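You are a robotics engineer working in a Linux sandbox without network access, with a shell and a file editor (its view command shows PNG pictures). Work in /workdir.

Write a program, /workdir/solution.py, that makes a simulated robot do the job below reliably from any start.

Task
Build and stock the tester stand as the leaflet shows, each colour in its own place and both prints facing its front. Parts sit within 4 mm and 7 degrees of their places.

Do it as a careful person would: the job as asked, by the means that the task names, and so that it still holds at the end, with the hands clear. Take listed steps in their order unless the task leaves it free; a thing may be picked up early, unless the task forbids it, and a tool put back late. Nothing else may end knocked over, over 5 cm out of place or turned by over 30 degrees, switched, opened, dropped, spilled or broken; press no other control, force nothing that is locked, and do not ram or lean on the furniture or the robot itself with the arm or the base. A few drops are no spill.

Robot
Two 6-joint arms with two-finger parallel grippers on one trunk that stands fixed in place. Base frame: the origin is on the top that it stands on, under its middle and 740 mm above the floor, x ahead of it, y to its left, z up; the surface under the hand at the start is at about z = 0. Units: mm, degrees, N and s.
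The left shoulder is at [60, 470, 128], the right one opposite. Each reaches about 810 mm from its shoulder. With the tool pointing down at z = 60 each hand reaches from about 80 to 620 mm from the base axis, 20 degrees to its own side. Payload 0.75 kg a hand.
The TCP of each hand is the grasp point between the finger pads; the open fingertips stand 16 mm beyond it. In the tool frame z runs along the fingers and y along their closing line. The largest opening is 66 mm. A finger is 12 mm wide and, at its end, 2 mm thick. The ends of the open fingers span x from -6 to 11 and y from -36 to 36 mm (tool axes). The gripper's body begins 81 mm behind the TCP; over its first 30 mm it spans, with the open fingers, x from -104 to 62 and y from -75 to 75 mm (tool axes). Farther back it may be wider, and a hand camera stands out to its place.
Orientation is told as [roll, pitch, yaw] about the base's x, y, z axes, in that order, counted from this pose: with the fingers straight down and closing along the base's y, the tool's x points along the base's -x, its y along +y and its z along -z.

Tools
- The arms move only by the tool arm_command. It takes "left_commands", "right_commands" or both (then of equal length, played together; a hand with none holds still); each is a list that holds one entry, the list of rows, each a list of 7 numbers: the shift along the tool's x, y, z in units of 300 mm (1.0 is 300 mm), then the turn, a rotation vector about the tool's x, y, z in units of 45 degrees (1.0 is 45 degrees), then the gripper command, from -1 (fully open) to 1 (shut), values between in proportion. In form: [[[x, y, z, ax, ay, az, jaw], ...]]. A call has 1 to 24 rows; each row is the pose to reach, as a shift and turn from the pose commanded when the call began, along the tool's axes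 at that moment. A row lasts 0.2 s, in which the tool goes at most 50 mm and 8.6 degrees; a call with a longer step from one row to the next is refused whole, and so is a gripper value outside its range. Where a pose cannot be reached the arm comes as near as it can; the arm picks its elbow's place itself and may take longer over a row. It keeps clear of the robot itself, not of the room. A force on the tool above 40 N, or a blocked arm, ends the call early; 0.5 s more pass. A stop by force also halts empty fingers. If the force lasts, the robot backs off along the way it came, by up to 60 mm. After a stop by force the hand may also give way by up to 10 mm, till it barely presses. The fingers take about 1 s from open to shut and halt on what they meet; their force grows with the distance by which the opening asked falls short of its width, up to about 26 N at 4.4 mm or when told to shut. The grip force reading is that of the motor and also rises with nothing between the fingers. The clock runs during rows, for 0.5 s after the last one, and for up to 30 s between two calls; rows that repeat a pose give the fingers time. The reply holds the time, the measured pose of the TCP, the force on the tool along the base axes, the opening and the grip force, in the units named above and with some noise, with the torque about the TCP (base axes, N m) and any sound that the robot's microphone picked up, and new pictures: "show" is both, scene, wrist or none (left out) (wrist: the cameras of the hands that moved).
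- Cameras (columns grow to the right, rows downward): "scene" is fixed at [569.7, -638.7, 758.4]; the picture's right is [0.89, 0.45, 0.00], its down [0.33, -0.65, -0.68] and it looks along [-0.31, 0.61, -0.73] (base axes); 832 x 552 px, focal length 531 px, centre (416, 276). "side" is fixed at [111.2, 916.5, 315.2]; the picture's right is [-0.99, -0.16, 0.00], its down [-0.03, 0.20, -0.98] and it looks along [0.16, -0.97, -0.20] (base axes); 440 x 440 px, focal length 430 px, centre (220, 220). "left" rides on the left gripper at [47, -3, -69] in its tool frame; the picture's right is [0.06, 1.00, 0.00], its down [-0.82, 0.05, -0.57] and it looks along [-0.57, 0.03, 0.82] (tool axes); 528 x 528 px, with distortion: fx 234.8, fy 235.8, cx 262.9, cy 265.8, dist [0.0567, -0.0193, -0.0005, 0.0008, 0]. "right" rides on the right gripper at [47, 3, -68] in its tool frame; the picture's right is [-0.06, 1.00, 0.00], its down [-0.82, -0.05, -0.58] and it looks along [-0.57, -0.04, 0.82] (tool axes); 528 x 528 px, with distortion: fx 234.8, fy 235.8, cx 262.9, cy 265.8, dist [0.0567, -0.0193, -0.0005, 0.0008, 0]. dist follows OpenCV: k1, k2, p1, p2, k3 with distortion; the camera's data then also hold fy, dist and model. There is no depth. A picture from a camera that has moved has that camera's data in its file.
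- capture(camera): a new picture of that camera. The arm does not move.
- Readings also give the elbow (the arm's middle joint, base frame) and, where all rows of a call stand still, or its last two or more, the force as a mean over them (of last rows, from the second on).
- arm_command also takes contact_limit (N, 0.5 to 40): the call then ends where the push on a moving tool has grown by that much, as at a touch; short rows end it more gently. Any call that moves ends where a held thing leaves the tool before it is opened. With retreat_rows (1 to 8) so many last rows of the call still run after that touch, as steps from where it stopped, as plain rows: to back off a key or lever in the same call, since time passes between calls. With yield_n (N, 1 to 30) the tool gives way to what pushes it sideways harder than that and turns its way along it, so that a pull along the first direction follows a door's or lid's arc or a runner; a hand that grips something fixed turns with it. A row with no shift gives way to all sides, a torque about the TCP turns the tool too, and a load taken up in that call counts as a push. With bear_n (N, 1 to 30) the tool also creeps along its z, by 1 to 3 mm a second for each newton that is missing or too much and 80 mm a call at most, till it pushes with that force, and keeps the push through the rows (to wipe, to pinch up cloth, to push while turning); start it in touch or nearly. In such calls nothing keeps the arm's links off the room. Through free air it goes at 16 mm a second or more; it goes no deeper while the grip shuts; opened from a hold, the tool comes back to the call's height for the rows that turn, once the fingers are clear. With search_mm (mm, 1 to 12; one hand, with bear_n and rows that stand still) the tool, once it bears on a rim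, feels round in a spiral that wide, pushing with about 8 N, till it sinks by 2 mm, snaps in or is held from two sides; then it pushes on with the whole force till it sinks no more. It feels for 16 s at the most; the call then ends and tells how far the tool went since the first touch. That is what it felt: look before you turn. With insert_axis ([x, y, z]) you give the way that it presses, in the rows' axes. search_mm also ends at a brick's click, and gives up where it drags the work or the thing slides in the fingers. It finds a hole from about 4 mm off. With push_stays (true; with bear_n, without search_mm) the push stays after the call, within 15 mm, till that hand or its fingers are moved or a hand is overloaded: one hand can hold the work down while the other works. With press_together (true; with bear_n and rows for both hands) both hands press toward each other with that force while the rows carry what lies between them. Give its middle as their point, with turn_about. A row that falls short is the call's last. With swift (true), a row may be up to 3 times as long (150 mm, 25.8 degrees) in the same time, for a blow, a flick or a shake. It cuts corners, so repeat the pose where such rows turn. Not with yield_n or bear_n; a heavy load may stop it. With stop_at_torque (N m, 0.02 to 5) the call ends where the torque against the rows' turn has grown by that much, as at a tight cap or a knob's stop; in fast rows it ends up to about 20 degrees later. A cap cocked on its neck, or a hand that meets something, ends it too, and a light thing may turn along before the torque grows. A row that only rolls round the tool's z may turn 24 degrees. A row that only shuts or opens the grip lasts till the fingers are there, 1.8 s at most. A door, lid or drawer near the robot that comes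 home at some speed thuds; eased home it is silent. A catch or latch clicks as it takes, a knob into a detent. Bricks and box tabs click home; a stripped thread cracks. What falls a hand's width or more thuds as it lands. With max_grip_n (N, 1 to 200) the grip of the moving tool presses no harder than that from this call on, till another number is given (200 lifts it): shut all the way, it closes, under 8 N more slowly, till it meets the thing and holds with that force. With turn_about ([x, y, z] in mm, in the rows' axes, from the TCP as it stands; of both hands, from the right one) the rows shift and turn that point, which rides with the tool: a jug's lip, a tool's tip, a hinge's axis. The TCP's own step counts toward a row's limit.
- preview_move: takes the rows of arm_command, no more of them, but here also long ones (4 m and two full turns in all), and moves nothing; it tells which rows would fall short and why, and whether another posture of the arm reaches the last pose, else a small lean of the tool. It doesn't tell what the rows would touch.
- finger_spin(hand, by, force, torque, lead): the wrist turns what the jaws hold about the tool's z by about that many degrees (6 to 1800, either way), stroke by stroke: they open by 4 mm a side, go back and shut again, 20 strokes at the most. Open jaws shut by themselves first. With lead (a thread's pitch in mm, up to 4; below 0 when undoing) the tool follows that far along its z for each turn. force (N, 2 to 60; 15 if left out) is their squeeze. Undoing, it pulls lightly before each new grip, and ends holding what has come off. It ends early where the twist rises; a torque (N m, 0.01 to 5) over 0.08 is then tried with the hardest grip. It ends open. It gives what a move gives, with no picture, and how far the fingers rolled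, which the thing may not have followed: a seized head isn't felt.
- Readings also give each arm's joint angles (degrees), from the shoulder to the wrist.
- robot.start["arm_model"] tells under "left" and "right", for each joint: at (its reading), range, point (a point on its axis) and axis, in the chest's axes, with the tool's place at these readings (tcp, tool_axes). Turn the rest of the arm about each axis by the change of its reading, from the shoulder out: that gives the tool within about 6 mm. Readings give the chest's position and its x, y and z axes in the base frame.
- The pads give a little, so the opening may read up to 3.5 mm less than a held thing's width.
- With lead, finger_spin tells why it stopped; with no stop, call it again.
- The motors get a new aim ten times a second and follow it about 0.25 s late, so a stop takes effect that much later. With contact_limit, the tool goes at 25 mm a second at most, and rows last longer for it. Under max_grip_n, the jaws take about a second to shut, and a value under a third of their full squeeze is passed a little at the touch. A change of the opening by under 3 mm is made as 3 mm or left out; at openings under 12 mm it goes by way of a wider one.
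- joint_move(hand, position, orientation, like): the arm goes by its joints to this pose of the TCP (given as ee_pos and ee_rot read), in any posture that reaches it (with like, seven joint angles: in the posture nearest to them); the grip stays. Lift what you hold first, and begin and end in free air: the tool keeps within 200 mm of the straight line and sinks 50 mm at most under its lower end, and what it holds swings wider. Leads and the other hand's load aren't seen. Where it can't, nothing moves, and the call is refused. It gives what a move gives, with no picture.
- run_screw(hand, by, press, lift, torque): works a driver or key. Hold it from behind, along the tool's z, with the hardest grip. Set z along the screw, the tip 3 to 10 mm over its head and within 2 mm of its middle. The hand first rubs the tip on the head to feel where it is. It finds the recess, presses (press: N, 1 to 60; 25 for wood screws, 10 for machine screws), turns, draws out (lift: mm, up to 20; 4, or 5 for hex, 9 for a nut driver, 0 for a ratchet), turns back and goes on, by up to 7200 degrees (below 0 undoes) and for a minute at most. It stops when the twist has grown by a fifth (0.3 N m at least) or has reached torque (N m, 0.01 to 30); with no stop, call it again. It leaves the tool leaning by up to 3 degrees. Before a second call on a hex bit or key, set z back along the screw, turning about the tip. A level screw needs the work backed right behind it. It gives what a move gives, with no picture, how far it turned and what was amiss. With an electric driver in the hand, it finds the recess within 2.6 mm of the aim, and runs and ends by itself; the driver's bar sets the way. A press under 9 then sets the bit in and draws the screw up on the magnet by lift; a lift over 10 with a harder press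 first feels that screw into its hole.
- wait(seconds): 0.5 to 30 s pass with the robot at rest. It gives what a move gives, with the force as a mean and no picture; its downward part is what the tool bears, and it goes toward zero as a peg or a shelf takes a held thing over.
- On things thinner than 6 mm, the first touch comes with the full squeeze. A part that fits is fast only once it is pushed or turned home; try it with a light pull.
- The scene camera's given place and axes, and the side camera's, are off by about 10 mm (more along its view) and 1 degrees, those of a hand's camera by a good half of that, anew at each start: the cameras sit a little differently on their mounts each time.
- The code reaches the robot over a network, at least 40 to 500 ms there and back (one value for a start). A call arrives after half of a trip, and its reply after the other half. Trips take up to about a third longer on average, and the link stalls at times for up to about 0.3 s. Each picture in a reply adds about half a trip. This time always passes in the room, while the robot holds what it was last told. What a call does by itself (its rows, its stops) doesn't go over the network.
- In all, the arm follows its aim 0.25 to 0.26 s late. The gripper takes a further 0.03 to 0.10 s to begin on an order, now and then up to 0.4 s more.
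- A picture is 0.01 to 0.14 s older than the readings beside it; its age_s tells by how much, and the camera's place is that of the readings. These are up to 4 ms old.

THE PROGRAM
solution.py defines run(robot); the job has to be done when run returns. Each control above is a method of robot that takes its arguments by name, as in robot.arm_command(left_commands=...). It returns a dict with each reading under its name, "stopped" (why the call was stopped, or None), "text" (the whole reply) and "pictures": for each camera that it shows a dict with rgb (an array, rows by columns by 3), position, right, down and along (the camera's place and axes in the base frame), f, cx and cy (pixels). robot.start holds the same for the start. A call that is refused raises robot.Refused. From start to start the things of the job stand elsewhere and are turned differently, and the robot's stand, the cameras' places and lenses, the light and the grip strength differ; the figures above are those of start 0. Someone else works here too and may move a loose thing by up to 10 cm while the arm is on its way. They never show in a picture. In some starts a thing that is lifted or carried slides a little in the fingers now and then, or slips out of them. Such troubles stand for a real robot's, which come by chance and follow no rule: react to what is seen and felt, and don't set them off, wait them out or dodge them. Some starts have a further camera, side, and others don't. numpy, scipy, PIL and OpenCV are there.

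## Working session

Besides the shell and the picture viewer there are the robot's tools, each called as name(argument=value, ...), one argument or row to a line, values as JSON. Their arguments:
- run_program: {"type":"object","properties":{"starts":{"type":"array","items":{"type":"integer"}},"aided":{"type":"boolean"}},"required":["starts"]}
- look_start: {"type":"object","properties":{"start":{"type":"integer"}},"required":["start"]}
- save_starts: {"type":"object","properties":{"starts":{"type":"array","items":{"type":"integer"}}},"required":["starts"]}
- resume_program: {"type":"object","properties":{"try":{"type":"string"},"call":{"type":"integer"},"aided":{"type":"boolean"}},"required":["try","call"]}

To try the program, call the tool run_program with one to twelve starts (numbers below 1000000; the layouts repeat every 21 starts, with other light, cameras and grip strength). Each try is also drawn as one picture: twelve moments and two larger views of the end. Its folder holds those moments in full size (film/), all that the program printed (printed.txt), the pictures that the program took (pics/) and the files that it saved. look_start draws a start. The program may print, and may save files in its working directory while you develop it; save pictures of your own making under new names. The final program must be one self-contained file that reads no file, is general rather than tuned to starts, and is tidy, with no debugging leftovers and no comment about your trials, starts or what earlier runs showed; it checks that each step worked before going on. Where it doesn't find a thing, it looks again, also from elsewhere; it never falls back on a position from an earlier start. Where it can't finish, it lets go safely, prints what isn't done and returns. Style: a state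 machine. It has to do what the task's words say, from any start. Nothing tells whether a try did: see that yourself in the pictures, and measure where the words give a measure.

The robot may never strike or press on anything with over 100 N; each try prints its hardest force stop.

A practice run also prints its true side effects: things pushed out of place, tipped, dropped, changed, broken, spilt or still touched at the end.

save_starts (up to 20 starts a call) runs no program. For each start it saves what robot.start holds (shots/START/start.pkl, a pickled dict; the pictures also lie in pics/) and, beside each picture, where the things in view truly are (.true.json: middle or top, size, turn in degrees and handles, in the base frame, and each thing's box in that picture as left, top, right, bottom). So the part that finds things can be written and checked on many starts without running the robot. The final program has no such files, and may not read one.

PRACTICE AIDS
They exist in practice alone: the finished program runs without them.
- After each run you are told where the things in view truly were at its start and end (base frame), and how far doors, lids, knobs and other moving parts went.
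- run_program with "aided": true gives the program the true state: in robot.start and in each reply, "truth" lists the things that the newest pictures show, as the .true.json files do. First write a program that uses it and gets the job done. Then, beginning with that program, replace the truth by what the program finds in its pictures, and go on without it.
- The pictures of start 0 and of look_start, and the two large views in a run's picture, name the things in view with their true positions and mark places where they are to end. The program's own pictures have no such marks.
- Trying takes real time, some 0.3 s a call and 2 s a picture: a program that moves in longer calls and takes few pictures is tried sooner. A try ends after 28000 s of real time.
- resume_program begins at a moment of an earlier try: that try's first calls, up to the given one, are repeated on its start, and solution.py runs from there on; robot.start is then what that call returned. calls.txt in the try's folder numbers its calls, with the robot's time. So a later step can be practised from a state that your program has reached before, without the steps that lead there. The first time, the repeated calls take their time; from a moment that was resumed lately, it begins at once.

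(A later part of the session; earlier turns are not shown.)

run_program(
  starts=[119,100,101,102],
  aided=true,
)

```text
start 119: the program ran to its end; ended at 2663 s after 886 calls; force stops 0; side effects: none; picture: runs/028_start119/film.png
truly, at the start (base frame, mm): tester plinth middle [213.0, 106.0, 11.0], turned 179.0 degrees; side panel middle [166.0, 340.0, 38.0], turned -90.0 degrees; side panel middle [166.0, 260.0, 38.0], turned -90.0 degrees; header card middle [331.0, 300.0, 72.0], turned -90.0 degrees; front strip middle [256.0, 300.0, 22.0], turned -90.0 degrees; lipstick deck middle [339.0, -198.0, 17.0], turned -85.0 degrees; beige lipstick middle [237.0, -258.0, 37.0], turned 17.0 degrees; pink lipstick middle [230.0, -23.0, 37.0], turned 39.0 degrees; orange lipstick middle [189.0, -75.0, 37.0], turned -77.0 degrees; red lipstick middle [114.0, -70.0, 37.0], turned 47.0 degrees; purple lipstick middle [320.0, -8.0, 37.0], turned 21.0 degrees; brown lipstick middle [438.0, -204.0, 37.0], turned 135.0 degrees; green balm pot middle [390.0, 60.0, 14.0], turned -162.0 degrees; yellow balm pot middle [303.0, -383.0, 14.0], turned 166.0 degrees; blue balm pot middle [198.0, -314.0, 14.0], turned 152.0 degrees; wooden rest middle [339.0, -198.0, 7.0], turned -85.0 degrees
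truly, at the end (base frame, mm): tester plinth middle [213.0, 108.0, 11.0], turned 179.0 degrees; side panel middle [109.0, 93.0, 40.0], turned 178.0 degrees; side panel middle [317.0, 87.0, 40.0], turned -1.0 degrees; header card middle [331.0, 300.0, 72.0], turned -90.0 degrees; front strip middle [256.0, 300.0, 22.0], turned -90.0 degrees; lipstick deck middle [213.0, 90.0, 65.0], turned -2.0 degrees; beige lipstick middle [291.0, 88.0, 54.0], turned -1.0 degrees; pink lipstick middle [259.0, 88.0, 54.0], turned 178.0 degrees; orange lipstick middle [229.0, 89.0, 54.0], turned 88.0 degrees; red lipstick middle [197.0, 90.0, 54.0], turned -92.0 degrees; purple lipstick middle [167.0, 91.0, 54.0], turned -92.0 degrees; brown lipstick middle [136.0, 92.0, 54.0], turned -91.0 degrees; green balm pot middle [283.0, 144.0, 30.0], turned 133.0 degrees; yellow balm pot middle [206.0, -101.0, 14.0], turned -143.0 degrees; blue balm pot middle [198.0, -314.0, 14.0], turned 152.0 degrees; round overcap middle [268.0, 582.0, 15.0], turned -90.0 degrees
calls 887 pictures 272 cpu 595 t 2662.8

start 100: the program ran to its end; ended at 1384 s after 547 calls; force stops 0; side effects: none; picture: runs/028_start100/film.png
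truly, at the start (base frame, mm): tester plinth middle [288.0, 5.0, 11.0], turned -87.0 degrees; side panel middle [266.0, 290.0, 38.0], turned -90.0 degrees; side panel middle [266.0, 210.0, 38.0], turned -90.0 degrees; header card middle [431.0, 250.0, 72.0], turned -90.0 degrees; front strip middle [356.0, 250.0, 22.0], turned -90.0 degrees; lipstick deck middle [428.0, -225.0, 17.0], turned -94.0 degrees; beige lipstick middle [195.0, -323.0, 37.0], turned 148.0 degrees; pink lipstick middle [267.0, -282.0, 37.0], turned 91.0 degrees; orange lipstick middle [299.0, -339.0, 37.0], turned 54.0 degrees; red lipstick middle [443.0, -74.0, 37.0], turned -167.0 degrees; purple lipstick middle [229.0, -220.0, 37.0], turned -161.0 degrees; brown lipstick middle [583.0, -262.0, 37.0], turned 78.0 degrees; green balm pot middle [243.0, -162.0, 14.0], turned 106.0 degrees; yellow balm pot middle [460.0, -410.0, 14.0], turned 24.0 degrees; blue balm pot middle [304.0, -201.0, 14.0], turned -177.0 degrees; wooden rest middle [428.0, -225.0, 7.0], turned -94.0 degrees
truly, at the end (base frame, mm): tester plinth middle [288.0, 6.0, 11.0], turned -86.0 degrees; side panel middle [300.0, 111.0, 40.0], turned -86.0 degrees; side panel middle [312.0, -97.0, 40.0], turned 94.0 degrees; header card middle [431.0, 250.0, 72.0], turned -90.0 degrees; front strip middle [356.0, 250.0, 22.0], turned -90.0 degrees; lipstick deck middle [307.0, 7.0, 65.0], turned -86.0 degrees; beige lipstick middle [301.0, 84.0, 54.0], turned -177.0 degrees; pink lipstick middle [303.0, 54.0, 54.0], turned 3.0 degrees; orange lipstick middle [306.0, 23.0, 54.0], turned -87.0 degrees; red lipstick middle [308.0, -9.0, 54.0], turned 93.0 degrees; purple lipstick middle [343.0, -123.0, 10.0], turned 85.0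 degrees; brown lipstick middle [312.0, -70.0, 54.0], turned 94.0 degrees; green balm pot middle [246.0, 72.0, 30.0], turned 19.0 degrees; yellow balm pot middle [251.0, 4.0, 30.0], turned 121.0 degrees; blue balm pot middle [255.0, -64.0, 30.0], turned -123.0 degrees; round overcap middle [256.0, 527.0, 15.0], turned -90.0 degrees
calls 548 pictures 147 cpu 250 t 1384.2

start 101: the program ran to its end; ended at 1980 s after 775 calls; force stops 0; side effects: none; picture: runs/028_start101/film.png
truly, at the start (base frame, mm): tester plinth middle [292.0, 41.0, 11.0], turned -92.0 degrees; side panel middle [266.0, 340.0, 38.0], turned -90.0 degrees; side panel middle [266.0, 260.0, 38.0], turned -90.0 degrees; header card middle [431.0, 300.0, 72.0], turned -90.0 degrees; front strip middle [356.0, 300.0, 22.0], turned -90.0 degrees; lipstick deck middle [460.0, -141.0, 17.0], turned -95.0 degrees; beige lipstick middle [388.0, -257.0, 37.0], turned -119.0 degrees; pink lipstick middle [434.0, -316.0, 37.0], turned -148.0 degrees; orange lipstick middle [277.0, -286.0, 37.0], turned 58.0 degrees; red lipstick middle [362.0, -192.0, 37.0], turned -91.0 degrees; purple lipstick middle [108.0, -96.0, 37.0], turned 150.0 degrees; brown lipstick middle [106.0, -52.0, 37.0], turned 118.0 degrees; green balm pot middle [120.0, -288.0, 14.0], turned -41.0 degrees; yellow balm pot middle [291.0, -166.0, 14.0], turned 42.0 degrees; blue balm pot middle [259.0, -349.0, 14.0], turned 34.0 degrees; wooden rest middle [460.0, -141.0, 7.0], turned -95.0 degrees
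truly, at the end (base frame, mm): tester plinth middle [293.0, 42.0, 11.0], turned -92.0 degrees; side panel middle [315.0, 146.0, 40.0], turned -92.0 degrees; side panel middle [306.0, -62.0, 40.0], turned 88.0 degrees; header card middle [431.0, 300.0, 72.0], turned -90.0 degrees; front strip middle [356.0, 300.0, 22.0], turned -90.0 degrees; lipstick deck middle [310.0, 42.0, 65.0], turned 87.0 degrees; beige lipstick middle [314.0, 119.0, 54.0], turned 87.0 degrees; pink lipstick middle [312.0, 89.0, 54.0], turned -93.0 degrees; orange lipstick middle [312.0, 58.0, 54.0], turned -93.0 degrees; red lipstick middle [310.0, 27.0, 54.0], turned 87.0 degrees; purple lipstick middle [190.0, -21.0, 10.0], turned -179.0 degrees; brown lipstick middle [307.0, -36.0, 54.0], turned -93.0 degrees; green balm pot middle [258.0, 111.0, 30.0], turned 77.0 degrees; yellow balm pot middle [129.0, -87.0, 14.0], turned 139.0 degrees; blue balm pot middle [259.0, -349.0, 14.0], turned 34.0 degrees; round overcap middle [256.0, 577.0, 15.0], turned -90.0 degrees
calls 776 pictures 215 cpu 254 t 1980.0

start 102: the program ran to its end; ended at 2209 s after 801 calls; force stops 0; side effects: none; picture: runs/028_start102/film.png
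truly, at the start (base frame, mm): tester plinth middle [311.0, 40.0, 11.0], turned -90.0 degrees; side panel middle [266.0, 340.0, 38.0], turned -90.0 degrees; side panel middle [266.0, 260.0, 38.0], turned -90.0 degrees; header card middle [431.0, 300.0, 72.0], turned -90.0 degrees; front strip middle [356.0, 300.0, 22.0], turned -90.0 degrees; lipstick deck middle [443.0, -190.0, 17.0], turned -94.0 degrees; beige lipstick middle [202.0, -73.0, 37.0], turned 81.0 degrees; pink lipstick middle [244.0, -309.0, 37.0], turned -147.0 degrees; orange lipstick middle [199.0, 16.0, 37.0], turned -112.0 degrees; red lipstick middle [404.0, -369.0, 37.0], turned 66.0 degrees; purple lipstick middle [467.0, -13.0, 37.0], turned 46.0 degrees; brown lipstick middle [465.0, 146.0, 37.0], turned -47.0 degrees; green balm pot middle [537.0, -259.0, 14.0], turned 48.0 degrees; yellow balm pot middle [183.0, -302.0, 14.0], turned -16.0 degrees; blue balm pot middle [141.0, -103.0, 14.0], turned 44.0 degrees; wooden rest middle [443.0, -190.0, 7.0], turned -94.0 degrees
truly, at the end (base frame, mm): tester plinth middle [311.0, 40.0, 11.0], turned -90.0 degrees; side panel middle [330.0, 144.0, 40.0], turned 90.0 degrees; side panel middle [329.0, -64.0, 40.0], turned 90.0 degrees; header card middle [431.0, 300.0, 72.0], turned -90.0 degrees; front strip middle [356.0, 300.0, 22.0], turned -90.0 degrees; lipstick deck middle [330.0, 40.0, 65.0], turned 90.0 degrees; beige lipstick middle [330.0, 117.0, 54.0], turned 90.0 degrees; pink lipstick middle [330.0, 86.0, 54.0], turned -90.0 degrees; orange lipstick middle [162.0, 82.0, 10.0], turned -85.0 degrees; red lipstick middle [330.0, 25.0, 54.0], turned 90.0 degrees; purple lipstick middle [330.0, -6.0, 54.0], turned 90.0 degrees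; brown lipstick middle [330.0, -37.0, 54.0], turned -90.0 degrees; green balm pot middle [273.0, 108.0, 30.0], turned 41.0 degrees; yellow balm pot middle [249.0, -141.0, 20.0], turned -17.0 degrees; blue balm pot middle [141.0, -103.0, 14.0], turned 44.0 degrees; round overcap middle [256.0, 577.0, 15.0], turned -90.0 degrees
calls 802 pictures 232 cpu 406 t 2209.2
```

```bash
cd /workdir && for k in 119 100 101 102; do echo "#### $k"; grep -v -E "^ (pre|hand|plinth|hover|sink|seated|grasp gap)|cpu|^search call" runs/028_start$k/out.txt | sed -n '/staged/,$p' | sed 's/array//g; s/  */ /g' | cut -c1-150 | uniq -c | sed 's/^ *//' | awk '{ if ($0 ~ /lost . None/) {n++; last=$0} else { if(n) print n"x "last; n=0; print} }' | head -46; done
```

```text
#### 119
1 carry: staged drop of the beige lipstick
1x 1  lost 4 None [([207.0, -167.0, 10.0], 90)]
1  lost 4 (([ 202. , -167.6, 9.5]), ([-1., -0., -0.])) [([207.0, -167.0, 10.0], 90)]
1  lost 4 (([ 201.7, -166.2, 9.5]), ([ 0., -1., -0.])) [([207.0, -167.0, 10.0], 90)]
1 == beige lipstick right cost 20.2 tilt 90 [ 0. 1. 37.] RELAY call 182
1  measured [-0.42 -0.25 0.08 -3.02 0.09 -0.64] gap 17.8
1 == beige lipstick right cost 6.5 tilt 50 [ 0. 0. 59.] RELAY call 208
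1  measured [ 0.31 1.56 0.06 1.68 -0.4 -0.88] gap 17.8
1 == beige lipstick right cost 2.2 tilt 20 [ 0. 0. 59.] seat call 237
1 == pink lipstick left cost 0.2 tilt 0 [ 0. 0. 59.] seat call 269
1 carry: staged drop of the pink lipstick
1  lost 4 (([226.8, -21.5, 37. ]), ([0., 0., 1.])) [([231.0, -21.0, 37.0], 0)]
1 == pink lipstick left cost 0.2 tilt 0 [ 0. 0. 59.] seat call 294
1 == orange lipstick left cost 0.5 tilt 0 [ 0. 0. 59.] seat call 327
1 == red lipstick left cost 0.2 tilt 0 [ 0. 0. 59.] seat call 356
1 carry: staged drop of the red lipstick
1  lost 4 (([136.7, -38.1, 37. ]), ([0., 0., 1.])) [([141.0, -38.0, 37.0], 0)]
1 == red lipstick left cost 0.2 tilt 0 [ 0. 0. 59.] seat call 379
1 == purple lipstick left cost 0.2 tilt 0 [ 0. 0. 59.] seat call 407
1 == brown lipstick right cost 6.9 tilt 10 [ 0. 0. 63.] seat call 432
1 == green balm pot left cost 0.1 tilt 0 [ 0. 0. 15.] seat call 465
1 carry: staged drop of the green balm pot
1  lost 4 (([368.5, 82.3, 14. ]), ([0., 0., 1.])) [([373.0, 85.0, 14.0], 0)]
1 == green balm pot left cost 0.1 tilt 0 [ 0. 0. 15.] seat call 487
1 == yellow balm pot right cost 0.1 tilt 10 [ 0. 0. 15.] RELAY call 509
1 carry: staged drop of the yellow balm pot
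1x 5  lost 4 None [([305.0, -224.0, 20.0], 90)]
1 search: the yellow balm pot is not to be found
1  lost 4 (([ 299. , -211.1, 17.9]), ([ 0.67, -0.74, -0.05])) [([305.0, -224.0, 20.0], 90)]
1 == yellow balm pot right cost 13.5 tilt 50 [ 0. 0. 15.] RELAY call 581
1 approach: the yellow balm pot is not where it was
1x 5  lost 4 None [([305.0, -224.0, 20.0], 90)]
1 search: the yellow balm pot is not to be found
1  lost 4 (([ 300.7, -225.3, 26.9]), ([-0.38, 0.92, 0.1 ])) [([305.0, -224.0, 20.0], 90)]
1 == yellow balm pot left cost 8.5 tilt 40 [ 0. 0. 15.] seat call 647
1 approach: the yellow balm pot is not where it was
1x 5  lost 4 None [([305.0, -224.0, 20.0], 90)]
1 search: the yellow balm pot is not to be found
1  lost 4 (([ 299.3, -210.8, 22.1]), ([-0.83, -0.56, -0.06])) [([305.0, -224.0, 20.0], 90)]
1 == yellow balm pot right cost 9.5 tilt 50 [ 0. 0. 15.] RELAY call 714
1 approach: the yellow balm pot is not where it was
1  lost 4 (([ 298.2, -210.9, 22.4]), ([ 0.53, -0.85, -0.05])) [([305.0, -224.0, 20.0], 90)]
1 == yellow balm pot right cost 9.0 tilt 50 [ 0. 0. 15.] RELAY call 729
1 approach: the yellow balm pot is not where it was
1x 5  lost 4 None [([305.0, -224.0, 20.0], 90)]
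1 search: the yellow balm pot is not to be found
#### 100
1 carry: staged drop of the orange lipstick
1  lost 4 (([ 376.8, -224. , 9.5]), ([-1., -0., 0.])) [([383.0, -222.0, 10.0], 90)]
1 == orange lipstick right cost 17.5 tilt 80 [ 0. 0. 59.] RELAY call 239
1  measured [ 0.48 0.25 0.07 -0.04 -1.68 0.03] gap 17.9
1 == orange lipstick right cost 0.8 tilt 0 [ 0. 0. 59.] seat call 265
1 == red lipstick right cost 0.2 tilt 0 [ 0. 0. 59.] seat call 291
1 == purple lipstick right cost 0.2 tilt 0 [ 0. 0. 59.] seat call 320
1 carry: staged drop of the purple lipstick
1 == brown lipstick right cost 0.4 tilt 0 [ 0. 0. 59.] seat call 345
1 carry: staged drop of the brown lipstick
1  lost 4 (([ 563. , -272.5, 37. ]), ([0., 0., 1.])) [([569.0, -269.0, 37.0], 0)]
1 == brown lipstick right cost 0.2 tilt 0 [ 0. 0. 59.] seat call 371
1 == green balm pot right cost 0.3 tilt 10 [ 0. 0. 15.] seat call 401
1 carry: staged drop of the green balm pot
1  lost 4 (([ 234.9, -138.1, 14. ]), ([0., 0., 1.])) [([239.0, -138.0, 14.0], 0)]
1 == green balm pot right cost 0.3 tilt 10 [ 0. 0. 15.] seat call 423
1 == yellow balm pot right cost 0.1 tilt 0 [ 0. 0. 15.] seat call 449
1 carry: staged drop of the yellow balm pot
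1  lost 4 (([ 434.9, -330.4, 14. ]), ([0., 0., 1.])) [([441.0, -328.0, 14.0], 0)]
1 == yellow balm pot right cost 0.1 tilt 0 [ 0. 0. 15.] seat call 472
1 == blue balm pot right cost 0.1 tilt 0 [ 0. 0. 15.] seat call 493
1 carry: staged drop of the blue balm pot
1  lost 4 (([ 236.2, -161. , 14. ]), ([0., 0., 1.])) [([242.0, -160.0, 14.0], 0)]
1 == blue balm pot right cost 0.1 tilt 0 [ 0. 0. 15.] seat call 516
1 Not done: header card, front strip.
#### 101
1 carry: staged drop of the orange lipstick
1  lost 4 (([ 241.1, -216.1, 9.5]), ([-1., 0., 0.])) [([246.0, -212.0, 10.0], 90)]
1  lost 4 (([ 241.7, -216.3, 9.5]), ([-1., 0., 0.])) [([246.0, -212.0, 10.0], 90)]
1 == orange lipstick right cost 7.7 tilt 50 [ 0. 0. 59.] RELAY call 263
1  measured [-1.04 -0.37 -0.4 -0.34 -0.75 -0.88] gap 17.8
1 == orange lipstick right cost 1.2 tilt 10 [ 0. 0. 59.] seat call 292
1 == red lipstick right cost 0.6 tilt 0 [ 0. 0. 59.] seat call 320
1 == purple lipstick right cost 0.2 tilt 0 [ 0. 0. 59.] seat call 351
1 carry: staged drop of the purple lipstick
1 == brown lipstick right cost 0.2 tilt 0 [ 0. 0. 59.] seat call 374
1 carry: staged drop of the brown lipstick
1  lost 4 (([103., -57., 37.]), ([0., 0., 1.])) [([109.0, -53.0, 37.0], 0)]
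1 == brown lipstick right cost 0.2 tilt 0 [ 0. 0. 59.] seat call 397
1 == green balm pot right cost 1.5 tilt 20 [ 0. 0. 15.] seat call 425
1 carry: staged drop of the green balm pot
1  lost 4 (([ 126.1, -135.5, 14. ]), ([0., 0., 1.])) [([131.0, -131.0, 14.0], 0)]
1 == green balm pot left cost 0.6 tilt 10 [ 0. 0. 15.] seat call 450
1 == yellow balm pot right cost 0.1 tilt 0 [ 0. 0. 15.] seat call 480
1 carry: staged drop of the yellow balm pot
1  lost 4 (([ 347.1, -137.3, 25.5]), ([ 0.75, -0.66, -0.1 ])) [([350.0, -118.0, 20.0], 90)]
1  lost 4 (([ 344.2, -121.3, 24.4]), ([ 0.56, -0.83, 0.04])) [([350.0, -118.0, 20.0], 90)]
1 == yellow balm pot right cost 10.1 tilt -30 [ 0. 0. 15.] seat call 525
1 approach: the yellow balm pot is not where it was
1x 5  lost 4 None [([348.0, -118.0, 20.0], 90)]
1 search: the yellow balm pot is not to be found
1  lost 4 (([ 347.4, -136.5, 25. ]), ([-0.58, -0.81, -0.09])) [([348.0, -118.0, 20.0], 90)]
1 choose: no grip takes the yellow balm pot to its seat
1  lost 4 (([ 345.9, -135.4, 24.6]), ([-0.51, -0.86, 0.06])) [([348.0, -118.0, 20.0], 90)]
1 choose: no grip takes the yellow balm pot to its seat
1  lost 4 (([ 346.7, -136.2, 22.2]), ([ 0.87, -0.49, -0.05])) [([348.0, -118.0, 20.0], 90)]
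1 choose: no grip takes the yellow balm pot to its seat
1  lost 4 (([ 342. , -122. , 25.4]), ([ 0.68, -0.74, 0.03])) [([348.0, -118.0, 20.0], 90)]
1 == yellow balm pot right cost 10.2 tilt -30 [ 0. 0. 15.] seat call 628
1 approach: the yellow balm pot is not where it was
1x 5  lost 4 None [([348.0, -118.0, 20.0], 90)]
1 search: the yellow balm pot is not to be found
1  lost 4 (([ 342.7, -122.1, 23.3]), ([-0.88, -0.47, -0.02])) [([348.0, -118.0, 20.0], 90)]
1 == yellow balm pot right cost 11.9 tilt 50 [ 0. 0. 15.] seat call 702
1  measured [-0.82 0.01 0.95 0.62 -2.62 0.13] gap 38.5
1  measured [-1.11 0.1 0.22 0.24 0.13 -0.05] gap 38.5
1 insert: the yellow balm pot has stopped 7 mm above its seat
1  measured [-0.67 -0.07 0.01 -0.21 0.42 0.03] gap 38.5
1  measured [-0.03 0.18 0.05 0.12 -0.15 -0.32] gap 38.5
1 insert: the yellow balm pot has stopped 7 mm above its seat
1  measured [ 1. -0.16 -0.22 -0.2 -0.08 0.24] gap 38.5
1  measured [-0.55 0.03 0.13 0.11 -0.03 0. ] gap 38.5
#### 102
1 carry: staged drop of the orange lipstick
1 == red lipstick right cost 0.8 tilt 10 [ 0. 0. 59.] seat call 249
1 carry: staged drop of the red lipstick
1  lost 4 (([ 369.1, -268.3, 9.5]), ([-1., -0., 0.])) [([372.0, -265.0, 10.0], 90)]
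1  lost 4 (([ 368.9, -268.5, 9.5]), ([-1., -0., 0.])) [([372.0, -265.0, 10.0], 90)]
1 == red lipstick right cost 7.6 tilt 50 [ 0. 0. 59.] RELAY call 282
1  measured [-1.2 -0.36 0.28 -0.06 -0.69 0.05] gap 17.9
1 == red lipstick right cost 0.8 tilt 10 [ 0. 0. 59.] seat call 307
1 == purple lipstick right cost 2.1 tilt 10 [ 0. 0. 59.] seat call 335
1 == brown lipstick left cost 1.2 tilt 10 [ 0. 0. 59.] seat call 364
1 carry: staged drop of the brown lipstick
1  lost 4 (([414.4, 155.2, 9.5]), ([-1., 0., 0.])) [([418.0, 160.0, 10.0], 90)]
1 == brown lipstick left cost 25.7 tilt -110 [ 1. -0. 37.] RELAY call 387
1  measured [-0.07 -0.08 0.77 -0.03 -1.43 -0.56] gap 17.9
1 == brown lipstick right cost 7.4 tilt 50 [ 0. 0. 59.] RELAY call 417
1  measured [-1.12 0.13 -0.28 0.23 -0.59 -0.58] gap 17.9
1 == brown lipstick right cost 0.2 tilt 0 [ 0. 0. 59.] seat call 444
1 == green balm pot right cost 1.4 tilt 20 [ 0. 0. 15.] seat call 480
1 carry: staged drop of the green balm pot
1  lost 4 (([ 499.3, -133.8, 14. ]), ([0., 0., 1.])) [([504.0, -131.0, 14.0], 0)]
1 == green balm pot right cost 1.4 tilt 20 [ 0. 0. 15.] seat call 507
1 == yellow balm pot right cost 0.1 tilt 0 [ 0. 0. 15.] seat call 534
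1 carry: staged drop of the yellow balm pot
1  lost 4 (([ 249.7, -130.5, 26.9]), ([ 0.81, -0.58, -0.06])) [([249.0, -141.0, 20.0], 90)]
1 == yellow balm pot right cost 13.1 tilt 50 [ 0. 0. 15.] seat call 556
1 approach: the yellow balm pot is not where it was
1x 5  lost 4 None [([249.0, -141.0, 20.0], 90)]
1 search: the yellow balm pot is not to be found
1  lost 4 (([ 244.2, -144.8, 23.3]), ([0.82, 0.57, 0.05])) [([249.0, -141.0, 20.0], 90)]
1 choose: no grip takes the yellow balm pot to its seat
1  lost 4 (([ 248.3, -129.9, 24.3]), ([-0.73, -0.68, -0.1 ])) [([249.0, -141.0, 20.0], 90)]
1 == yellow balm pot right cost 21.3 tilt 50 [ 0. 0. 15.] seat call 637
1 approach: the yellow balm pot is not where it was
1x 5  lost 4 None [([249.0, -141.0, 20.0], 90)]
1 search: the yellow balm pot is not to be found
1  lost 4 (([ 247.9, -130.3, 24.5]), ([ 0.32, -0.95, -0.05])) [([249.0, -141.0, 20.0], 90)]
1 == yellow balm pot right cost 13.1 tilt 50 [ 0. 0. 15.] seat call 709
1 approach: the yellow balm pot is not where it was
1x 5  lost 4 None [([249.0, -141.0, 20.0], 90)]
1 search: the yellow balm pot is not to be found
1  lost 4 (([ 243.9, -144.7, 21.9]), ([-0.87, 0.48, 0.04])) [([249.0, -141.0, 20.0], 90)]
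1 choose: no grip takes the yellow balm pot to its seat
1  lost 4 (([ 248.7, -130.1, 24.4]), ([ 0.91, 0.41, -0.08])) [([249.0, -141.0, 20.0], 90)]
1 choose: no grip takes the yellow balm pot to its seat
1  lost 4 (([ 248.4, -130.5, 25.4]), ([ 0.31, 0.95, -0.04])) [([249.0, -141.0, 20.0], 90)]
1 == yellow balm pot right cost 13.0 tilt 50 [ 0. 0. 15.] seat call 797
```

```bash
cd /workdir && cat dev/src/65_survey.py; sed -n 1,75p dev/src/40_view.py
```

```text
# ---------------------------------------------------------------- finding the kit in several views

TABLE = ((-70, 640), (-560, 430))
CLEAR = 0.44
LIPSTICK_TINTS = dict(beige=(-0.03, 0.05, 0.04), pink=(0.0, 0.42, 0.52), orange=(-0.43, 0.63, -0.33),
                      red=(-0.68, 1.0, 0.35), purple=(-0.52, 0.38, 0.92), brown=(-0.9, 0.2, 0.1))
POT_TINTS = dict(green=(-0.16, -0.62, -0.06), yellow=(0.0, -0.05, -0.58), blue=(-0.1, -0.58, 0.7))
DECK_TINT, RACK_TINT = (-0.14, 0.56, 0.54), (-0.18, -0.22, 0.38)
PRINT_TINT, PAPER_TINT = (-0.35, 0.62, 0.48), (0.15, -0.17, 0.26)


def tint_distance(tints, reference):
    return norm((tints - reference) * [0.45, 1, 1])


def likeness(reference, width=0.18):
    return lambda tints: np.exp(-0.5 * (tint_distance(tints, reference) / width) ** 2)


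def darkness(tints):
    return np.clip((-tints[..., 0] - 0.35) / 0.5, 0, 1)


def evidence_maps(views, grid, judges, occluders):
    """For each judge, what the views together say of each grid point, from 0 to 1; nearer views count for more."""
    totals, weights = np.zeros((len(judges),) + grid.shape[:-1]), np.full(grid.shape[:-1], 0.25)
    for view in views:
        distance = norm(grid - view.camera[:3, 3])
        near = distance < 600
        if near.any():
            tints, valid = view.tints_at(grid[near], occluders)
            near[near] = valid
            worth = (300 / np.maximum(distance[near], 200)) ** 2
            totals[:, near] += worth * np.array([judge(tints[valid]) for judge in judges])
            weights[near] += worth
    return totals / weights


def spots(evidence, grid, radius, count, occluders):
    """The places of the most distinct round patches of evidence that lie clear of the solids."""
    cell = grid[0, 1, 0] - grid[0, 0, 0]
    smooth = cv2.GaussianBlur(evidence, (0, 0), 0.5 * radius / cell)
    ring = np.round(2 * radius / cell * np.array([(np.cos(a), np.sin(a)) for a in np.arange(12) * np.pi / 6])).astype(int)
    scores = smooth - np.sort([np.roll(smooth, step, (0, 1)) for step in ring], 0)[-4:].mean(0)
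    for solid in occluders:
        scores[solid.distance(grid) < radius] = 0
    found = []
    while len(found) < count and scores.max() > 0.02:
        point = grid[np.unravel_index(scores.argmax(), scores.shape)]
        found.append(planar(*point[:2]))
        scores[norm(grid - point) < 2 * radius] = 0
    return found


def best_views(views, model, place, occluders, count):
    """The views that show most of the model's edges, and show them largest."""
    def worth(view):
        camera = view.camera
        edges = visible_edges(model, camera, place, occluders)
        valid = view.colours_at(apply(place, edges[:, :3]), camera)[1] if len(edges) else np.zeros(0)
        share = valid.sum() / len(model(apply(inv(place), camera[:3, 3])))
        return (share > 0.4) * share ** 2 / max(norm(camera[:3, 3] - place[:3, 3]), 200)
    corners = apply(place, model(np.array([0, 0, 300.0]))[::7, :3])
    views = sorted(views, key=lambda view: -view.colours_at(corners)[1].mean() / norm(view.camera[:3, 3] - place[:3, 3]))
    rated = sorted(((worth(view), view) for view in views[:2 * count + 2]), key=lambda pair: -pair[0])
    return [view for value, view in rated[:count] if value > 0.35 * rated[0][0]]


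def fit_standing(views, model, guesses, mm, degrees, occluders, reaches=(8, 5, 3, 2)):
    """Fits a thing that stands level to the best of the views. Returns its place and how clearly it shows there."""
    def fit(view, guess, mm, degrees, reaches):
        return match_edges(view, view.camera, model, guess, leeway(view.camera, guess, mm, degrees, (1, 0.25)), reaches, occluders)

    views = best_views(views, model, guesses[0], occluders, 4)
    if not views:
        return guesses[0], 0.0
    height = guesses[0][2, 3]
    first = max((fit(view, guess, mm, degrees, reaches) for view in views[:2] for guess in guesses), key=lambda match: match.clarity)
    place = levelled(first.place, height)
    matches = [fit(view, place, 1.5, degrees / 3, (4, 3, 2)) for view in views]
    clarities = np.array([match.clarity for match in matches])
    mean = np.average([untwist(inv(place) @ match.place) for match in matches], 0, clarities ** 3 + 1e-9)
    return levelled(place @ twist(mean), height), clarities.mean()


def stocked_rack_edges(eye):
    members = [(Part(name, kind), RACK_PLACES[name]) for name, kind in RACK_KINDS.items()]
    edges = group_edges(eye, rack_edges(eye), members, RACK_KINDS.values())
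    return edges[(edges[:, 2] > 18) | (edges[:, 9:12] == BLUISH).all(1)]


def clearest(fits):
    """The place of the clearest of these fits, if it is clear enough."""
    place, clarity = max(fits, key=lambda fit: fit[1], default=(None, 0))
    return place if clarity > CLEAR else None


def find_rack(views, occluders):
    grid = ground_grid(*TABLE, 16, 5)
    evidence = evidence_maps(views, grid, [likeness(RACK_TINT)], occluders)[0] - 0.15
    guess = best_placements(evidence, grid, rectangle(220, 195, 20), np.arange(0, 180, 5), 1)[0]
    return clearest(fit_standing(views, stocked_rack_edges, [guess @ planar(x, 0, yaw) for x in (0, 12, -12)], 10, 4,
                                 occluders, (16, 10, 6, 3, 2)) for yaw in (0, 90, 180, 270))


def with_print_in_front(views, card, occluders):
    """The card's pose, turned round if need be so that its -y face is the printed one."""
    def redness(place):
        points = apply(place, [(x, -2, card.kind.height * share) for x in range(-70, 71, 20) for share in (0.6, 0.75, 0.9)])
        facing = [view for view in views if apply(inv(place), view.camera[:3, 3])[1] < -60]
        seen = [tints[valid, 1] for tints, valid in (view.tints_at(points, occluders) for view in facing) if valid.any()]
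        return np.median(np.concatenate(seen)) if seen else PRINT_TINT[1] / 3
    return max((card.place, card.place @ turn(z=180)), key=redness)


def find_deck(views, occluders, area):
    grid = ground_grid(*area, REST_HEIGHT + 6, 4)
    evidence = evidence_maps(views, grid, [likeness(DECK_TINT)], occluders)[0] - 0.15
    guesses = best_placements(evidence, grid, rectangle(232, 56, 12), np.arange(0, 180, 3), 2)
    return clearest(fit_standing(views, Part("deck", DECK).edges, [shift(z=REST_HEIGHT) @ guess], 6, 3, occluders, (12, 8, 5, 3, 2))
                    for guess in guesses)


def find_stand(views, model, occluders, area):
    """Searches for the plinth with all that already stands on it."""
    grid = ground_grid(*area, PLINTH_TOP, 4)
    evidence = evidence_maps(views, grid, [likeness(PAPER_TINT, 0.25), likeness(DECK_TINT)], occluders).sum(0) - 0.3
    guesses = best_placements(evidence, grid, rectangle(232, 154, 20), np.arange(0, 180, 5), 3)
    return clearest(fit_standing(views, model, [guess @ planar(0, y, yaw) for y in (0, 14, -14)], 12, 5, occluders, (20, 12, 7, 4, 2))
                    for guess in guesses for yaw in (0, 180))


def on_plan(xs, ys):
    """Where places of the plinth are drawn on the leaflet."""
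    return apply(PLAN_ON_LEAFLET, [(x, y, 0) for x in xs for y in ys])


def find_leaflet(view):
    """Looks for the red bar amid grey paper that the leaflet's view from above shows."""
    shifts = ground_grid((380, 620), (-260, 260), 0, 3).reshape(-1, 1, 3)
    along = np.linspace(-100, 100, 9)
    bar, bar_valid = view.tints_at(shifts + on_plan(along, (ROW_Y - 19, ROW_Y + 19)))
    paper, paper_valid = view.tints_at(shifts + np.vstack([on_plan(along, (62, 75)), on_plan((-132, 132), (-50, 0, 20, 40)),
                                                           on_plan((-104, -34, 34, 104), (-25, -50))]))
    scores = ((likeness(PRINT_TINT, 0.3)(bar) * bar_valid).mean(1) * (likeness(PAPER_TINT, 0.25)(paper) * paper_valid).mean(1))
    pivot = shift(*on_plan([0], [0])[0])
    guesses = [shift(*shifts[scores.argmax(), 0]) @ pivot @ turn(z=yaw) @ inv(pivot) for yaw in (0, -3, 3, -6, 6)]
    matches = [match_edges(view, view.camera, leaflet_edges, guess, leeway(view.camera, guess, 8, 3, (1, 0.25)), (6, 4, 3, 2, 2))
               for guess in guesses]
    return max(matches, key=lambda match: match.clarity)


def read_colours(view, leaflet, xs, y, references):
    """The names of the colours drawn at these places of the plinth, or None if they are not plain to see."""
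    seen = [view.tints_at(apply(leaflet, on_plan((x - 3, x, x + 3), (y - 3, y, y + 3)))) for x in xs]
    if not all(valid.all() for _, valid in seen):
        return None
    tints = np.array([np.median(tints, 0) for tints, _ in seen])
    distances = tint_distance(tints[:, None], np.array(list(references.values())))
    rows, columns = linear_sum_assignment(distances)
    return [list(references)[column] for column in columns] if distances[rows, columns].max() < 0.45 else None


def find_pot(views, pot, occluders, area):
    grid = ground_grid(*area, 25, 4)
    evidence = evidence_maps(views, grid, [likeness(POT_TINTS[pot.colour])], occluders)[0]
    return clearest(fit_standing(views, pot.edges, [guess], 5, 0.1, occluders) for guess in spots(evidence, grid, 20, 2, occluders))


def lipstick_colour(views, place, occluders):
    """The name of the colour of the cap at this place, if it has one of the kit's."""
    points = apply(place, [(x, y, z) for x in (-3, 3) for y in (-3, 3) for z in (42, 52, 62, 70)])
    near = [view for view in views if norm(view.camera[:3, 3] - points[0]) < 500]
    seen = [tints[valid] for tints, valid in (view.tints_at(points, occluders) for view in near) if valid.any()]
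    if not seen:
        return None
    distances = {name: tint_distance(np.median(np.vstack(seen), 0), tint) for name, tint in LIPSTICK_TINTS.items()}
    return min(distances, key=distances.get) if min(distances.values()) < 0.4 else None


def find_lipstick(views, lipstick, occluders, area):
    """Looks for a dark foot under a cap of the right colour."""
    grid = ground_grid(*area, 7, 3)
    foot = evidence_maps(views, grid, [darkness], occluders)[0]
    cap = evidence_maps(views, grid + 55 * UP, [likeness(LIPSTICK_TINTS[lipstick.colour], 0.25)], occluders)[0]
    evidence = np.sqrt(cv2.GaussianBlur(foot, (0, 0), 2) * cap)
    for guess in spots(evidence, grid, 11, 8, occluders):
        place, clarity = fit_standing(views, lipstick.edges, [guess @ turn(z=yaw) for yaw in (0, 30, 60)], 5, 15, occluders)
        if clarity > CLEAR + 0.03 and lipstick_colour(views, place, occluders) == lipstick.colour:
            return place
    return None

# ---------------------------------------------------------------- pictures

# One finger in the tool frame, its y counted from the pad: the corners of its blade and of its root.
FINGER_PIECES = (np.array([(8.9, -0.4, 14), (8.9, 2.3, 14), (-1.4, 0, 15.1), (-25, 6.2, -49), (-24, 7, -57),
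                           (-18.7, 7.7, -60), (19.5, 5.9, -39.5), (20, 27.5, -43)]),
                 np.array([(26, 5.2, -45), (26, 45, -45), (28, 5.2, -55), (21, 6, -61), (21, 45, -61),
                           (-18.7, 7.7, -60), (-18.7, 7.7, -81), (-18.7, 45, -81)]))


TINT_AXES = np.array([[1 / 3, 1, 0], [1 / 3, -1, -1], [1 / 3, 0, 1]])


def camera_pose(picture):
    left, _, right = np.linalg.svd(np.array([picture["right"], picture["down"], picture["along"]]).T)
    return pose(left @ right, picture["position"])


class View:
    """A hand camera's picture with the readings that belong to it."""

    def __init__(self, picture, arm):
        self.arm, self.q, self.gap = arm, arm.q, arm.gap
        self.image = cv2.GaussianBlur(picture["rgb"].astype(np.float32), (0, 0), 0.8)
        self.focal = np.array([picture["f"], picture.get("fy", picture["f"])])
        self.centre = np.array([picture["cx"], picture["cy"]])
        self.distortion = picture.get("dist", np.zeros(5))
        self.mask_fingers()

    @property
    def camera(self):
        return self.arm.tool(self.q) @ self.arm.mount()

    def mask_fingers(self, margin=3):
        mask = np.zeros(self.image.shape[:2], np.uint8)
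        for side, corners in itertools.product((-1, 1), FINGER_PIECES):
            points = np.linspace(corners[:, None], corners[None], 7).reshape(-1, 3)
            points = apply(inv(self.arm.mount()), (points + [0, self.gap / 2, 0]) * [1, side, 1])
            cv2.fillConvexPoly(mask, cv2.convexHull(self.project(points, 6).round().astype(np.int32)), 1)
        self.usable = 1 - cv2.dilate(mask, np.ones((2 * margin + 1,) * 2, np.uint8))

    def project(self, points, widest=2.6):
        """Pixels of points in the camera's frame."""
        flat = points[..., :2] / np.maximum(points[..., 2:], 1e-3)
        flat = flat * np.minimum(1, widest / (norm(flat)[..., None] + 1e-9))
        x, y = flat[..., 0], flat[..., 1]
        k1, k2, p1, p2, k3 = self.distortion
        r = np.minimum(x * x + y * y, 2.8)
        gain = 1 + r * (k1 + r * (k2 + r * k3))
        bent = np.stack([x * gain + 2 * p1 * x * y + p2 * (r + 2 * x * x),
                         y * gain + p1 * (r + 2 * y * y) + 2 * p2 * x * y], -1)
        return bent * self.focal + self.centre

    def sample(self, pixels):
        """The colours at these pixels, and whether they are in the picture and clear of the fingers."""
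        flat = pixels.reshape(-1, 2).astype(np.float32)
        grid = np.concatenate([flat, np.zeros((-len(flat) % 256, 2), np.float32)]).reshape(-1, 256, 2)
        colours = cv2.remap(self.image, grid, None, cv2.INTER_LINEAR, borderMode=cv2.BORDER_REPLICATE)
        valid = cv2.remap(self.usable, grid, None, cv2.INTER_NEAREST)
        return (colours.reshape(-1, 3)[:len(flat)].reshape(pixels.shape[:-1] + (3,)),
                valid.reshape(-1)[:len(flat)].reshape(pixels.shape[:-1]) > 0)

    def colours_at(self, points, camera=None):
        """The colours at points of the base frame."""
        return self.sample(self.project(apply(inv(self.camera if camera is None else camera), points)))

    def table(self):
        """The colour of the wooden top in this picture."""
        colours, valid = self.colours_at(ground_grid((0, 560), (-520, 420), 0, 8))
        red, green, blue = np.moveaxis(colours + 1, -1, 0)
        wooden = valid & (red > 1.05 * green) & (green > 1.15 * blue) & (red < 1.6 * green) & (green > 40)
        return np.median(colours[wooden], 0) if wooden.sum() > 20 else np.array([160.0, 128.0, 90.0])

    def tints_at(self, points, occluders=()):
```

```bash
cd /workdir && sed -n 75,269p dev/src/40_view.py; sed -n 55,164p dev/src/10_geometry.py
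```

```text
    def tints_at(self, points, occluders=()):
        """Lightness, redness and blueness against the table at these points, and which of them are in sight."""
        camera = self.camera
        colours, valid = self.colours_at(points, camera)
        valid[valid] = in_sight(camera[:3, 3], points[valid], occluders)
        return np.log((colours + 4) / (self.table + 4)) @ TINT_AXES, valid


# ---------------------------------------------------------------- edge models
# An edge sample is a row: point, tangent, the way into the surface, colour contrast, weight.

WHITE, RED, BLUISH = (0.0, 0.2, 0.8), (0.7, -0.7, 0.0), (-0.8, 0.0, 0.8)
DARK, BRIGHT, ANY = (-0.4, -0.4, -0.2), (0.2, 0.4, 0.4), (0.0, 0.0, 0.0)


def line_edge(start, end, inward, contrast, weight=1.0, step=4.0, margin=2.0):
    start, end = np.array(start, float), np.array(end, float)
    length = norm(end - start)
    tangent = (end - start) / length
    margin = min(margin, length / 3)
    along = np.linspace(margin, length - margin, max(3, int(length / step)))[:, None]
    return np.hstack([start + along * tangent, np.tile(np.r_[tangent, inward, contrast, weight], (len(along), 1))])


def rim_edges(x, y, width, depth, z, contrast, weight=1.0, is_hole=True, step=4.0):
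    """The rim of a level rectangle."""
    corners = [(-1, -1), (1, -1), (1, 1), (-1, 1)]
    points = [(x + a * width / 2, y + b * depth / 2, z) for a, b in corners]
    outward = np.array([(0, -1, 0), (1, 0, 0), (0, 1, 0), (-1, 0, 0)]) * (1 if is_hole else -1)
    return np.vstack([line_edge(points[i], points[(i + 1) % 4], outward[i], contrast, weight, step) for i in range(4)])


def circle_edges(x, y, radius, z, contrast, weight=1.0, is_hole=True, count=32):
    angles = np.arange(count) * 2 * np.pi / count
    radial = np.stack([np.cos(angles), np.sin(angles), 0 * angles], 1)
    return np.hstack([[x, y, z] + radius * radial, np.cross(UP, radial), radial * (1 if is_hole else -1),
                      np.tile(np.r_[contrast, weight], (count, 1))])


def box_edges(solid, eye, contrast, bevel=0.0, creases=0.0, step=4.0, is_glossy=False):
    """The outline of a box as the eye sees it, and with a weight of their own the edges inside it.

    A glossy face mirrors the room when it is seen aslant, so its outline counts less then.
    """
    local, half, edges = solid.local(eye), solid.half - bevel, []
    for axis in range(3):
        first, second = (axis + 1) % 3, (axis + 2) % 3
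        for a, b in itertools.product((-1, 1), repeat=2):
            normals = np.eye(3)[[first, second]] * [[a], [b]]
            middle, along = normals.sum(0) * half, np.eye(3)[axis]
            facing = normals @ (local - middle) / norm(local - middle)
            if facing.max() <= 0 or (facing.min() > 0 and not creases):
                continue
            if facing.min() > 0:
                outward = normals.sum(0) / np.sqrt(2)
                style = (-normals[facing.argmin()], ANY, creases)
            else:
                outward = np.cross(along, local - middle)
                outward *= np.sign(outward @ normals.sum(0)) / norm(outward)
                style = (-outward, contrast, np.clip(2.5 * facing.max(), 0.3, 1) if is_glossy else 1.0)
            middle = middle + bevel * outward
            edges.append(line_edge(middle - along * half[axis], middle + along * half[axis], *style, step=step))
    return placed_edges(np.vstack(edges), solid.place)


def placed_edges(edges, place):
    result = edges.copy()
    result[:, :3] = apply(place, edges[:, :3])
    for column in (3, 6):
        result[:, column:column + 3] = edges[:, column:column + 3] @ place[:3, :3].T
    return result


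def without_contrast(edges):
    return edges * np.r_[np.ones(9), ANY, 1]


def wall_slant(edges, eye):
    """For rim edges: how far the wall under them is turned toward the eye, as a tangent."""
    sight = eye - edges[:, :3]
    return -(sight * edges[:, 6:9]).sum(1) / sight[:, 2]


class Match:
    """A model's pose that fits a picture, how sure it is, the share of its edges that were found and how clearly."""

    def __init__(self, place, covariance, support=0.0, count=0, clarity=0.0):
        self.place, self.covariance, self.support, self.count, self.clarity = place, covariance, support, count, clarity


def project_edges(view, relative, edges):
    """Where the edge samples lie in the picture, their normals there, and the pixels to a mm along them."""
    pixels = view.project(apply(relative, edges[:, :3]))
    along = view.project(apply(relative, edges[:, :3] + edges[:, 3:6] * 0.5)) - pixels
    inward = view.project(apply(relative, edges[:, :3] + edges[:, 6:9] * 0.5)) - pixels
    normals = along[:, ::-1] * [-1, 1] / (norm(along)[:, None] + 1e-9)
    return pixels, normals * np.where((normals * inward).sum(1) < 0, -1, 1)[:, None], 2 * norm(along)


def edge_strength(steps, contrast):
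    """How much colour steps look like the expected contrast; without one, any step counts."""
    return np.where(contrast.any(-1), (steps * contrast).sum(-1), norm(steps) * 0.6)


def search_edges(view, pixels, normals, contrast, reach):
    """The offset and the strength of the best edge along each normal, and whether it was in view."""
    stride = 0.5 if reach < 8 else 1.0
    offsets = np.arange(-reach - 1.5, reach + 1.51, stride)
    colours, valid = view.sample(pixels[:, None] + offsets[:, None] * normals[:, None])
    strength = edge_strength(colours[:, 2:] - colours[:, :-2], contrast[:, None]) / (2 * stride)
    strength = np.where(valid[:, 2:] & valid[:, :-2], strength, 0)
    offsets = offsets[2:-2]
    before, middle, after = strength[:, :-2], strength[:, 1:-1], strength[:, 2:]
    peaks = (middle >= before) & (middle > after) & (middle > 0) & valid[:, :-4] & valid[:, 4:]
    best = np.argmax(peaks * np.sqrt(abs(middle)) * np.exp(-0.5 * (offsets / reach) ** 2), 1)
    a, b, c, is_peak = (values[np.arange(len(best)), best] for values in (before, middle, after, peaks))
    fine = np.clip((a - c) / (2 * (a - 2 * b + c) - 1e-9), -1, 1)
    centre = len(offsets) // 2 + 2
    return offsets[best] + fine * stride, b * is_peak, valid[:, centre - 3:centre + 4].all(1)


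def visible_edges(model, camera, place, occluders):
    edges = model(apply(inv(place), camera[:3, 3]))
    points = apply(place, edges[:, :3])
    return edges[(apply(inv(camera), points)[:, 2] > 15) & in_sight(camera[:3, 3], points, occluders)]


class EdgeFinds:
    """The edges that one view shows near where a model's edges are expected."""

    def __init__(self, view, camera, edges, place, reach):
        self.view, self.to_camera, self.points = view, inv(camera), edges[:, :3]
        pixels, self.normals, scale = project_edges(view, self.to_camera @ place, edges)
        offsets, self.strength, self.in_view = search_edges(view, pixels, self.normals, edges[:, 9:12], reach)
        self.targets = pixels + offsets[:, None] * self.normals
        self.worth = edges[:, 12] * self.in_view * np.clip(scale, 0.3, 3)

    def system(self, place):
        """How the model's edges move along their normals with its pose and, last, by how much they miss the finds."""
        relative = self.to_camera @ place
        points = apply(relative, self.points)
        pixels = self.view.project(points)
        pulls = np.stack([((self.view.project(points + 0.01 * axis) - pixels) * self.normals).sum(1) / 0.01
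                          for axis in relative[:3, :3].T], 1)
        return np.column_stack([pulls, np.cross(self.points, pulls), ((self.targets - pixels) * self.normals).sum(1)])


def match_in_views(sights, model, guess, covariance, reaches, occluders=(), start=None):
    """Fits the model's pose to the edges in the views, each given with its camera's pose.

    The covariance, in the model's frame, holds the pose to the guess.
    """
    place, prior = guess if start is None else start, inv(covariance)
    for reach in reaches:
        visible = [(view, camera, visible_edges(model, camera, place, occluders)) for view, camera in sights]
        finds = [EdgeFinds(*sight, place, reach) for sight in visible if len(sight[2]) >= 6]
        if not finds:
            return Match(place, covariance)
        worth, strength = np.concatenate([(found.worth, found.strength) for found in finds], 1)
        trust = worth * np.clip((strength - 1.2) / 3, 0, 1) / 0.8 ** 2
        for _ in range(4):
            rows = np.vstack([found.system(place) for found in finds])
            system, misses = rows[:, :6], rows[:, 6]
            weights = trust / (1 + (misses / max(0.5, reach / 5)) ** 2) / max(1, reach / 4)
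            information = prior + system.T @ (system * weights[:, None])
            pull = system.T @ (weights * misses) - prior @ untwist(inv(guess) @ place)
            place = place @ twist(np.linalg.solve(information, pull))
    shares = worth / max(worth.sum(), 1e-9)
    return Match(place, inv(information), shares @ ((strength > 2) & (abs(misses) < 1.2)),
                 sum(found.in_view.sum() for found in finds), shares @ (strength / (strength + 3) * np.exp(-0.5 * misses ** 2)))


def match_edges(view, camera, model, guess, covariance, reaches, occluders=(), start=None):
    return match_in_views([(view, camera)], model, guess, covariance, reaches, occluders, start)


def finger_edges(gap):
    lines = (((8.8, -0.45, 14), (-1.4, 0, 15.1), (0, 0, -1), 1.5), ((-1.4, 0, 15.1), (-22.4, 5.8, -42), (1, 0, 0), 2),
             ((8.9, 2.3, 13.9), (16.5, 19.6, -25), (-1, -1, 0), 2))
    return np.vstack([line_edge(*(np.array([start, end, inward]) + np.outer([1, 1, 0], [0, gap / 2, 0])) * [1, side, 1],
                                DARK, step=step) for side in (-1, 1) for start, end, inward, step in lines])


def find_mount(view):
    """Where the camera truly sits on the hand, from the outline of the fingers; None if they do not show well."""
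    view.usable[:] = 1
    edges, tool = finger_edges(view.gap), inv(view.arm.rough_mount)
    normals = project_edges(view, tool, edges)[1]
    shifts = np.stack(np.meshgrid(np.arange(-16, 17, 1.5), np.arange(-16, 17, 1.5), np.arange(-28, 29, 2)), -1).reshape(-1, 3)
    pixels = view.project(apply(tool, edges[::3, :3]) + shifts[:, None])
    outside, inside = (np.log(view.sample(pixels + way * normals[::3])[0].sum(-1) + 30) for way in (-4, 4))
    start = shift(*shifts[np.clip(outside - inside, -0.3, 0.6).mean(1).argmax()]) @ tool
    match = match_edges(view, np.eye(4), lambda eye: edges, tool, moved(spread((6, 6, 12), 0.6), inv(tool)),
                        (10, 7, 5, 3, 2, 2), start=start)
    return inv(match.place) if match.support > 0.75 else None
def levelled(place, z=0.0):
    return planar(place[0, 3], place[1, 3], yaw_of(place), z)


def inv(poses):
    return np.linalg.inv(poses)


def apply(place, points):
    return np.asarray(points, float) @ place[:3, :3].T + place[:3, 3]


def norm(vectors):
    return np.linalg.norm(vectors, axis=-1)


def cross_matrix(v):
    return np.array([[0, -v[2], v[1]], [v[2], 0, -v[0]], [-v[1], v[0], 0]])


def adjoint(place):
    """Carries a small twist from the frame of `place` to its parent frame."""
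    result = np.kron(np.eye(2), place[:3, :3])
    result[:3, 3:] = cross_matrix(place[:3, 3]) @ place[:3, :3]
    return result


def spread(mm, degrees):
    """A diagonal pose covariance."""
    return np.diag(np.r_[np.broadcast_to(mm, 3), np.broadcast_to(degrees, 3) * DEG] ** 2)


def moved(covariance, place):
    return adjoint(place) @ covariance @ adjoint(place).T


def axis_turns(axis, angles):
    i, j = (axis + 1) % 3, (axis + 2) % 3
    result = np.zeros(np.shape(angles) + (3, 3))
    result[..., axis, axis] = 1
    result[..., i, i] = result[..., j, j] = np.cos(angles)
    result[..., j, i] = np.sin(angles)
    result[..., i, j] = -np.sin(angles)
    return result


def ground_grid(x_range, y_range, z, cell):
    x, y = np.meshgrid(np.arange(*x_range, cell), np.arange(*y_range, cell))
    return np.stack([x, y, np.full(x.shape, float(z))], -1)


class Solid:
    """A box, or an upright cylinder, given by its centre pose and half sizes."""

    def __init__(self, place, half, is_round=False):
        self.place, self.half, self.is_round = place, np.array(half, float), is_round

    def at(self, place):
        return Solid(place @ self.place, self.half, self.is_round)

    def local(self, points):
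        return (points - self.place[:3, 3]) @ self.place[:3, :3]

    def distance(self, points):
        local = self.local(points)
        if self.is_round:
            excess = np.stack([norm(local[..., :2]) - self.half[0], abs(local[..., 2]) - self.half[2]], -1)
        else:
            excess = abs(local) - self.half
        return norm(np.maximum(excess, 0)) + np.minimum(excess.max(-1), 0)

    def hides(self, eye, points, grow=0.0):
        """Which of the points the solid hides from the eye."""
        start = self.local(eye)
        way = self.local(points) - start
        way = np.where(abs(way) < 1e-9, 1e-9, way)
        a, b = (-self.half - grow - start) / way, (self.half + grow - start) / way
        enter, leave = np.minimum(a, b).max(-1), np.maximum(a, b).min(-1)
        result = (enter < leave) & (enter < 1) & (leave > 0)
        if self.is_round:
            nearest = np.clip(-way[:, :2] @ start[:2] / norm(way[:, :2]) ** 2, np.maximum(enter, 0), np.minimum(leave, 1))
            result &= norm(start[:2] + nearest[:, None] * way[:, :2]) < self.half[0] + grow
        return result

    def surface(self, step):
        """Points all over the solid's surface."""
        axes = [np.linspace(-h, h, int(np.ceil(2 * h / step)) + 1) for h in self.half]
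        points = np.stack(np.meshgrid(*axes), -1).reshape(-1, 3)
        points = points[np.isclose(abs(points), self.half).any(1)]
        if self.is_round:
            points[:, :2] *= np.minimum(1, self.half[0] / (norm(points[:, :2]) + 1e-9))[:, None]
        return apply(self.place, points)


def in_sight(eye, points, occluders):
    """Which of the points none of the solids hides from the eye."""
    result = np.ones(len(points), bool)
    sights = (points - eye) / norm(points - eye)[:, None]
    for solid in occluders:
        way = solid.place[:3, 3] - eye
        slack = way @ way - (norm(solid.half) + 4) ** 2
        behind = result & (sights @ way > np.sqrt(slack)) if slack > 0 else result.copy()
        if behind.any():
            result[behind] = ~solid.hides(eye, points[behind], 2.0)
    return result


def block(width, depth, bottom, top, x=0.0, y=0.0, is_round=False):
    return Solid(shift(x, y, (bottom + top) / 2), (width / 2, depth / 2, (top - bottom) / 2), is_round)
```

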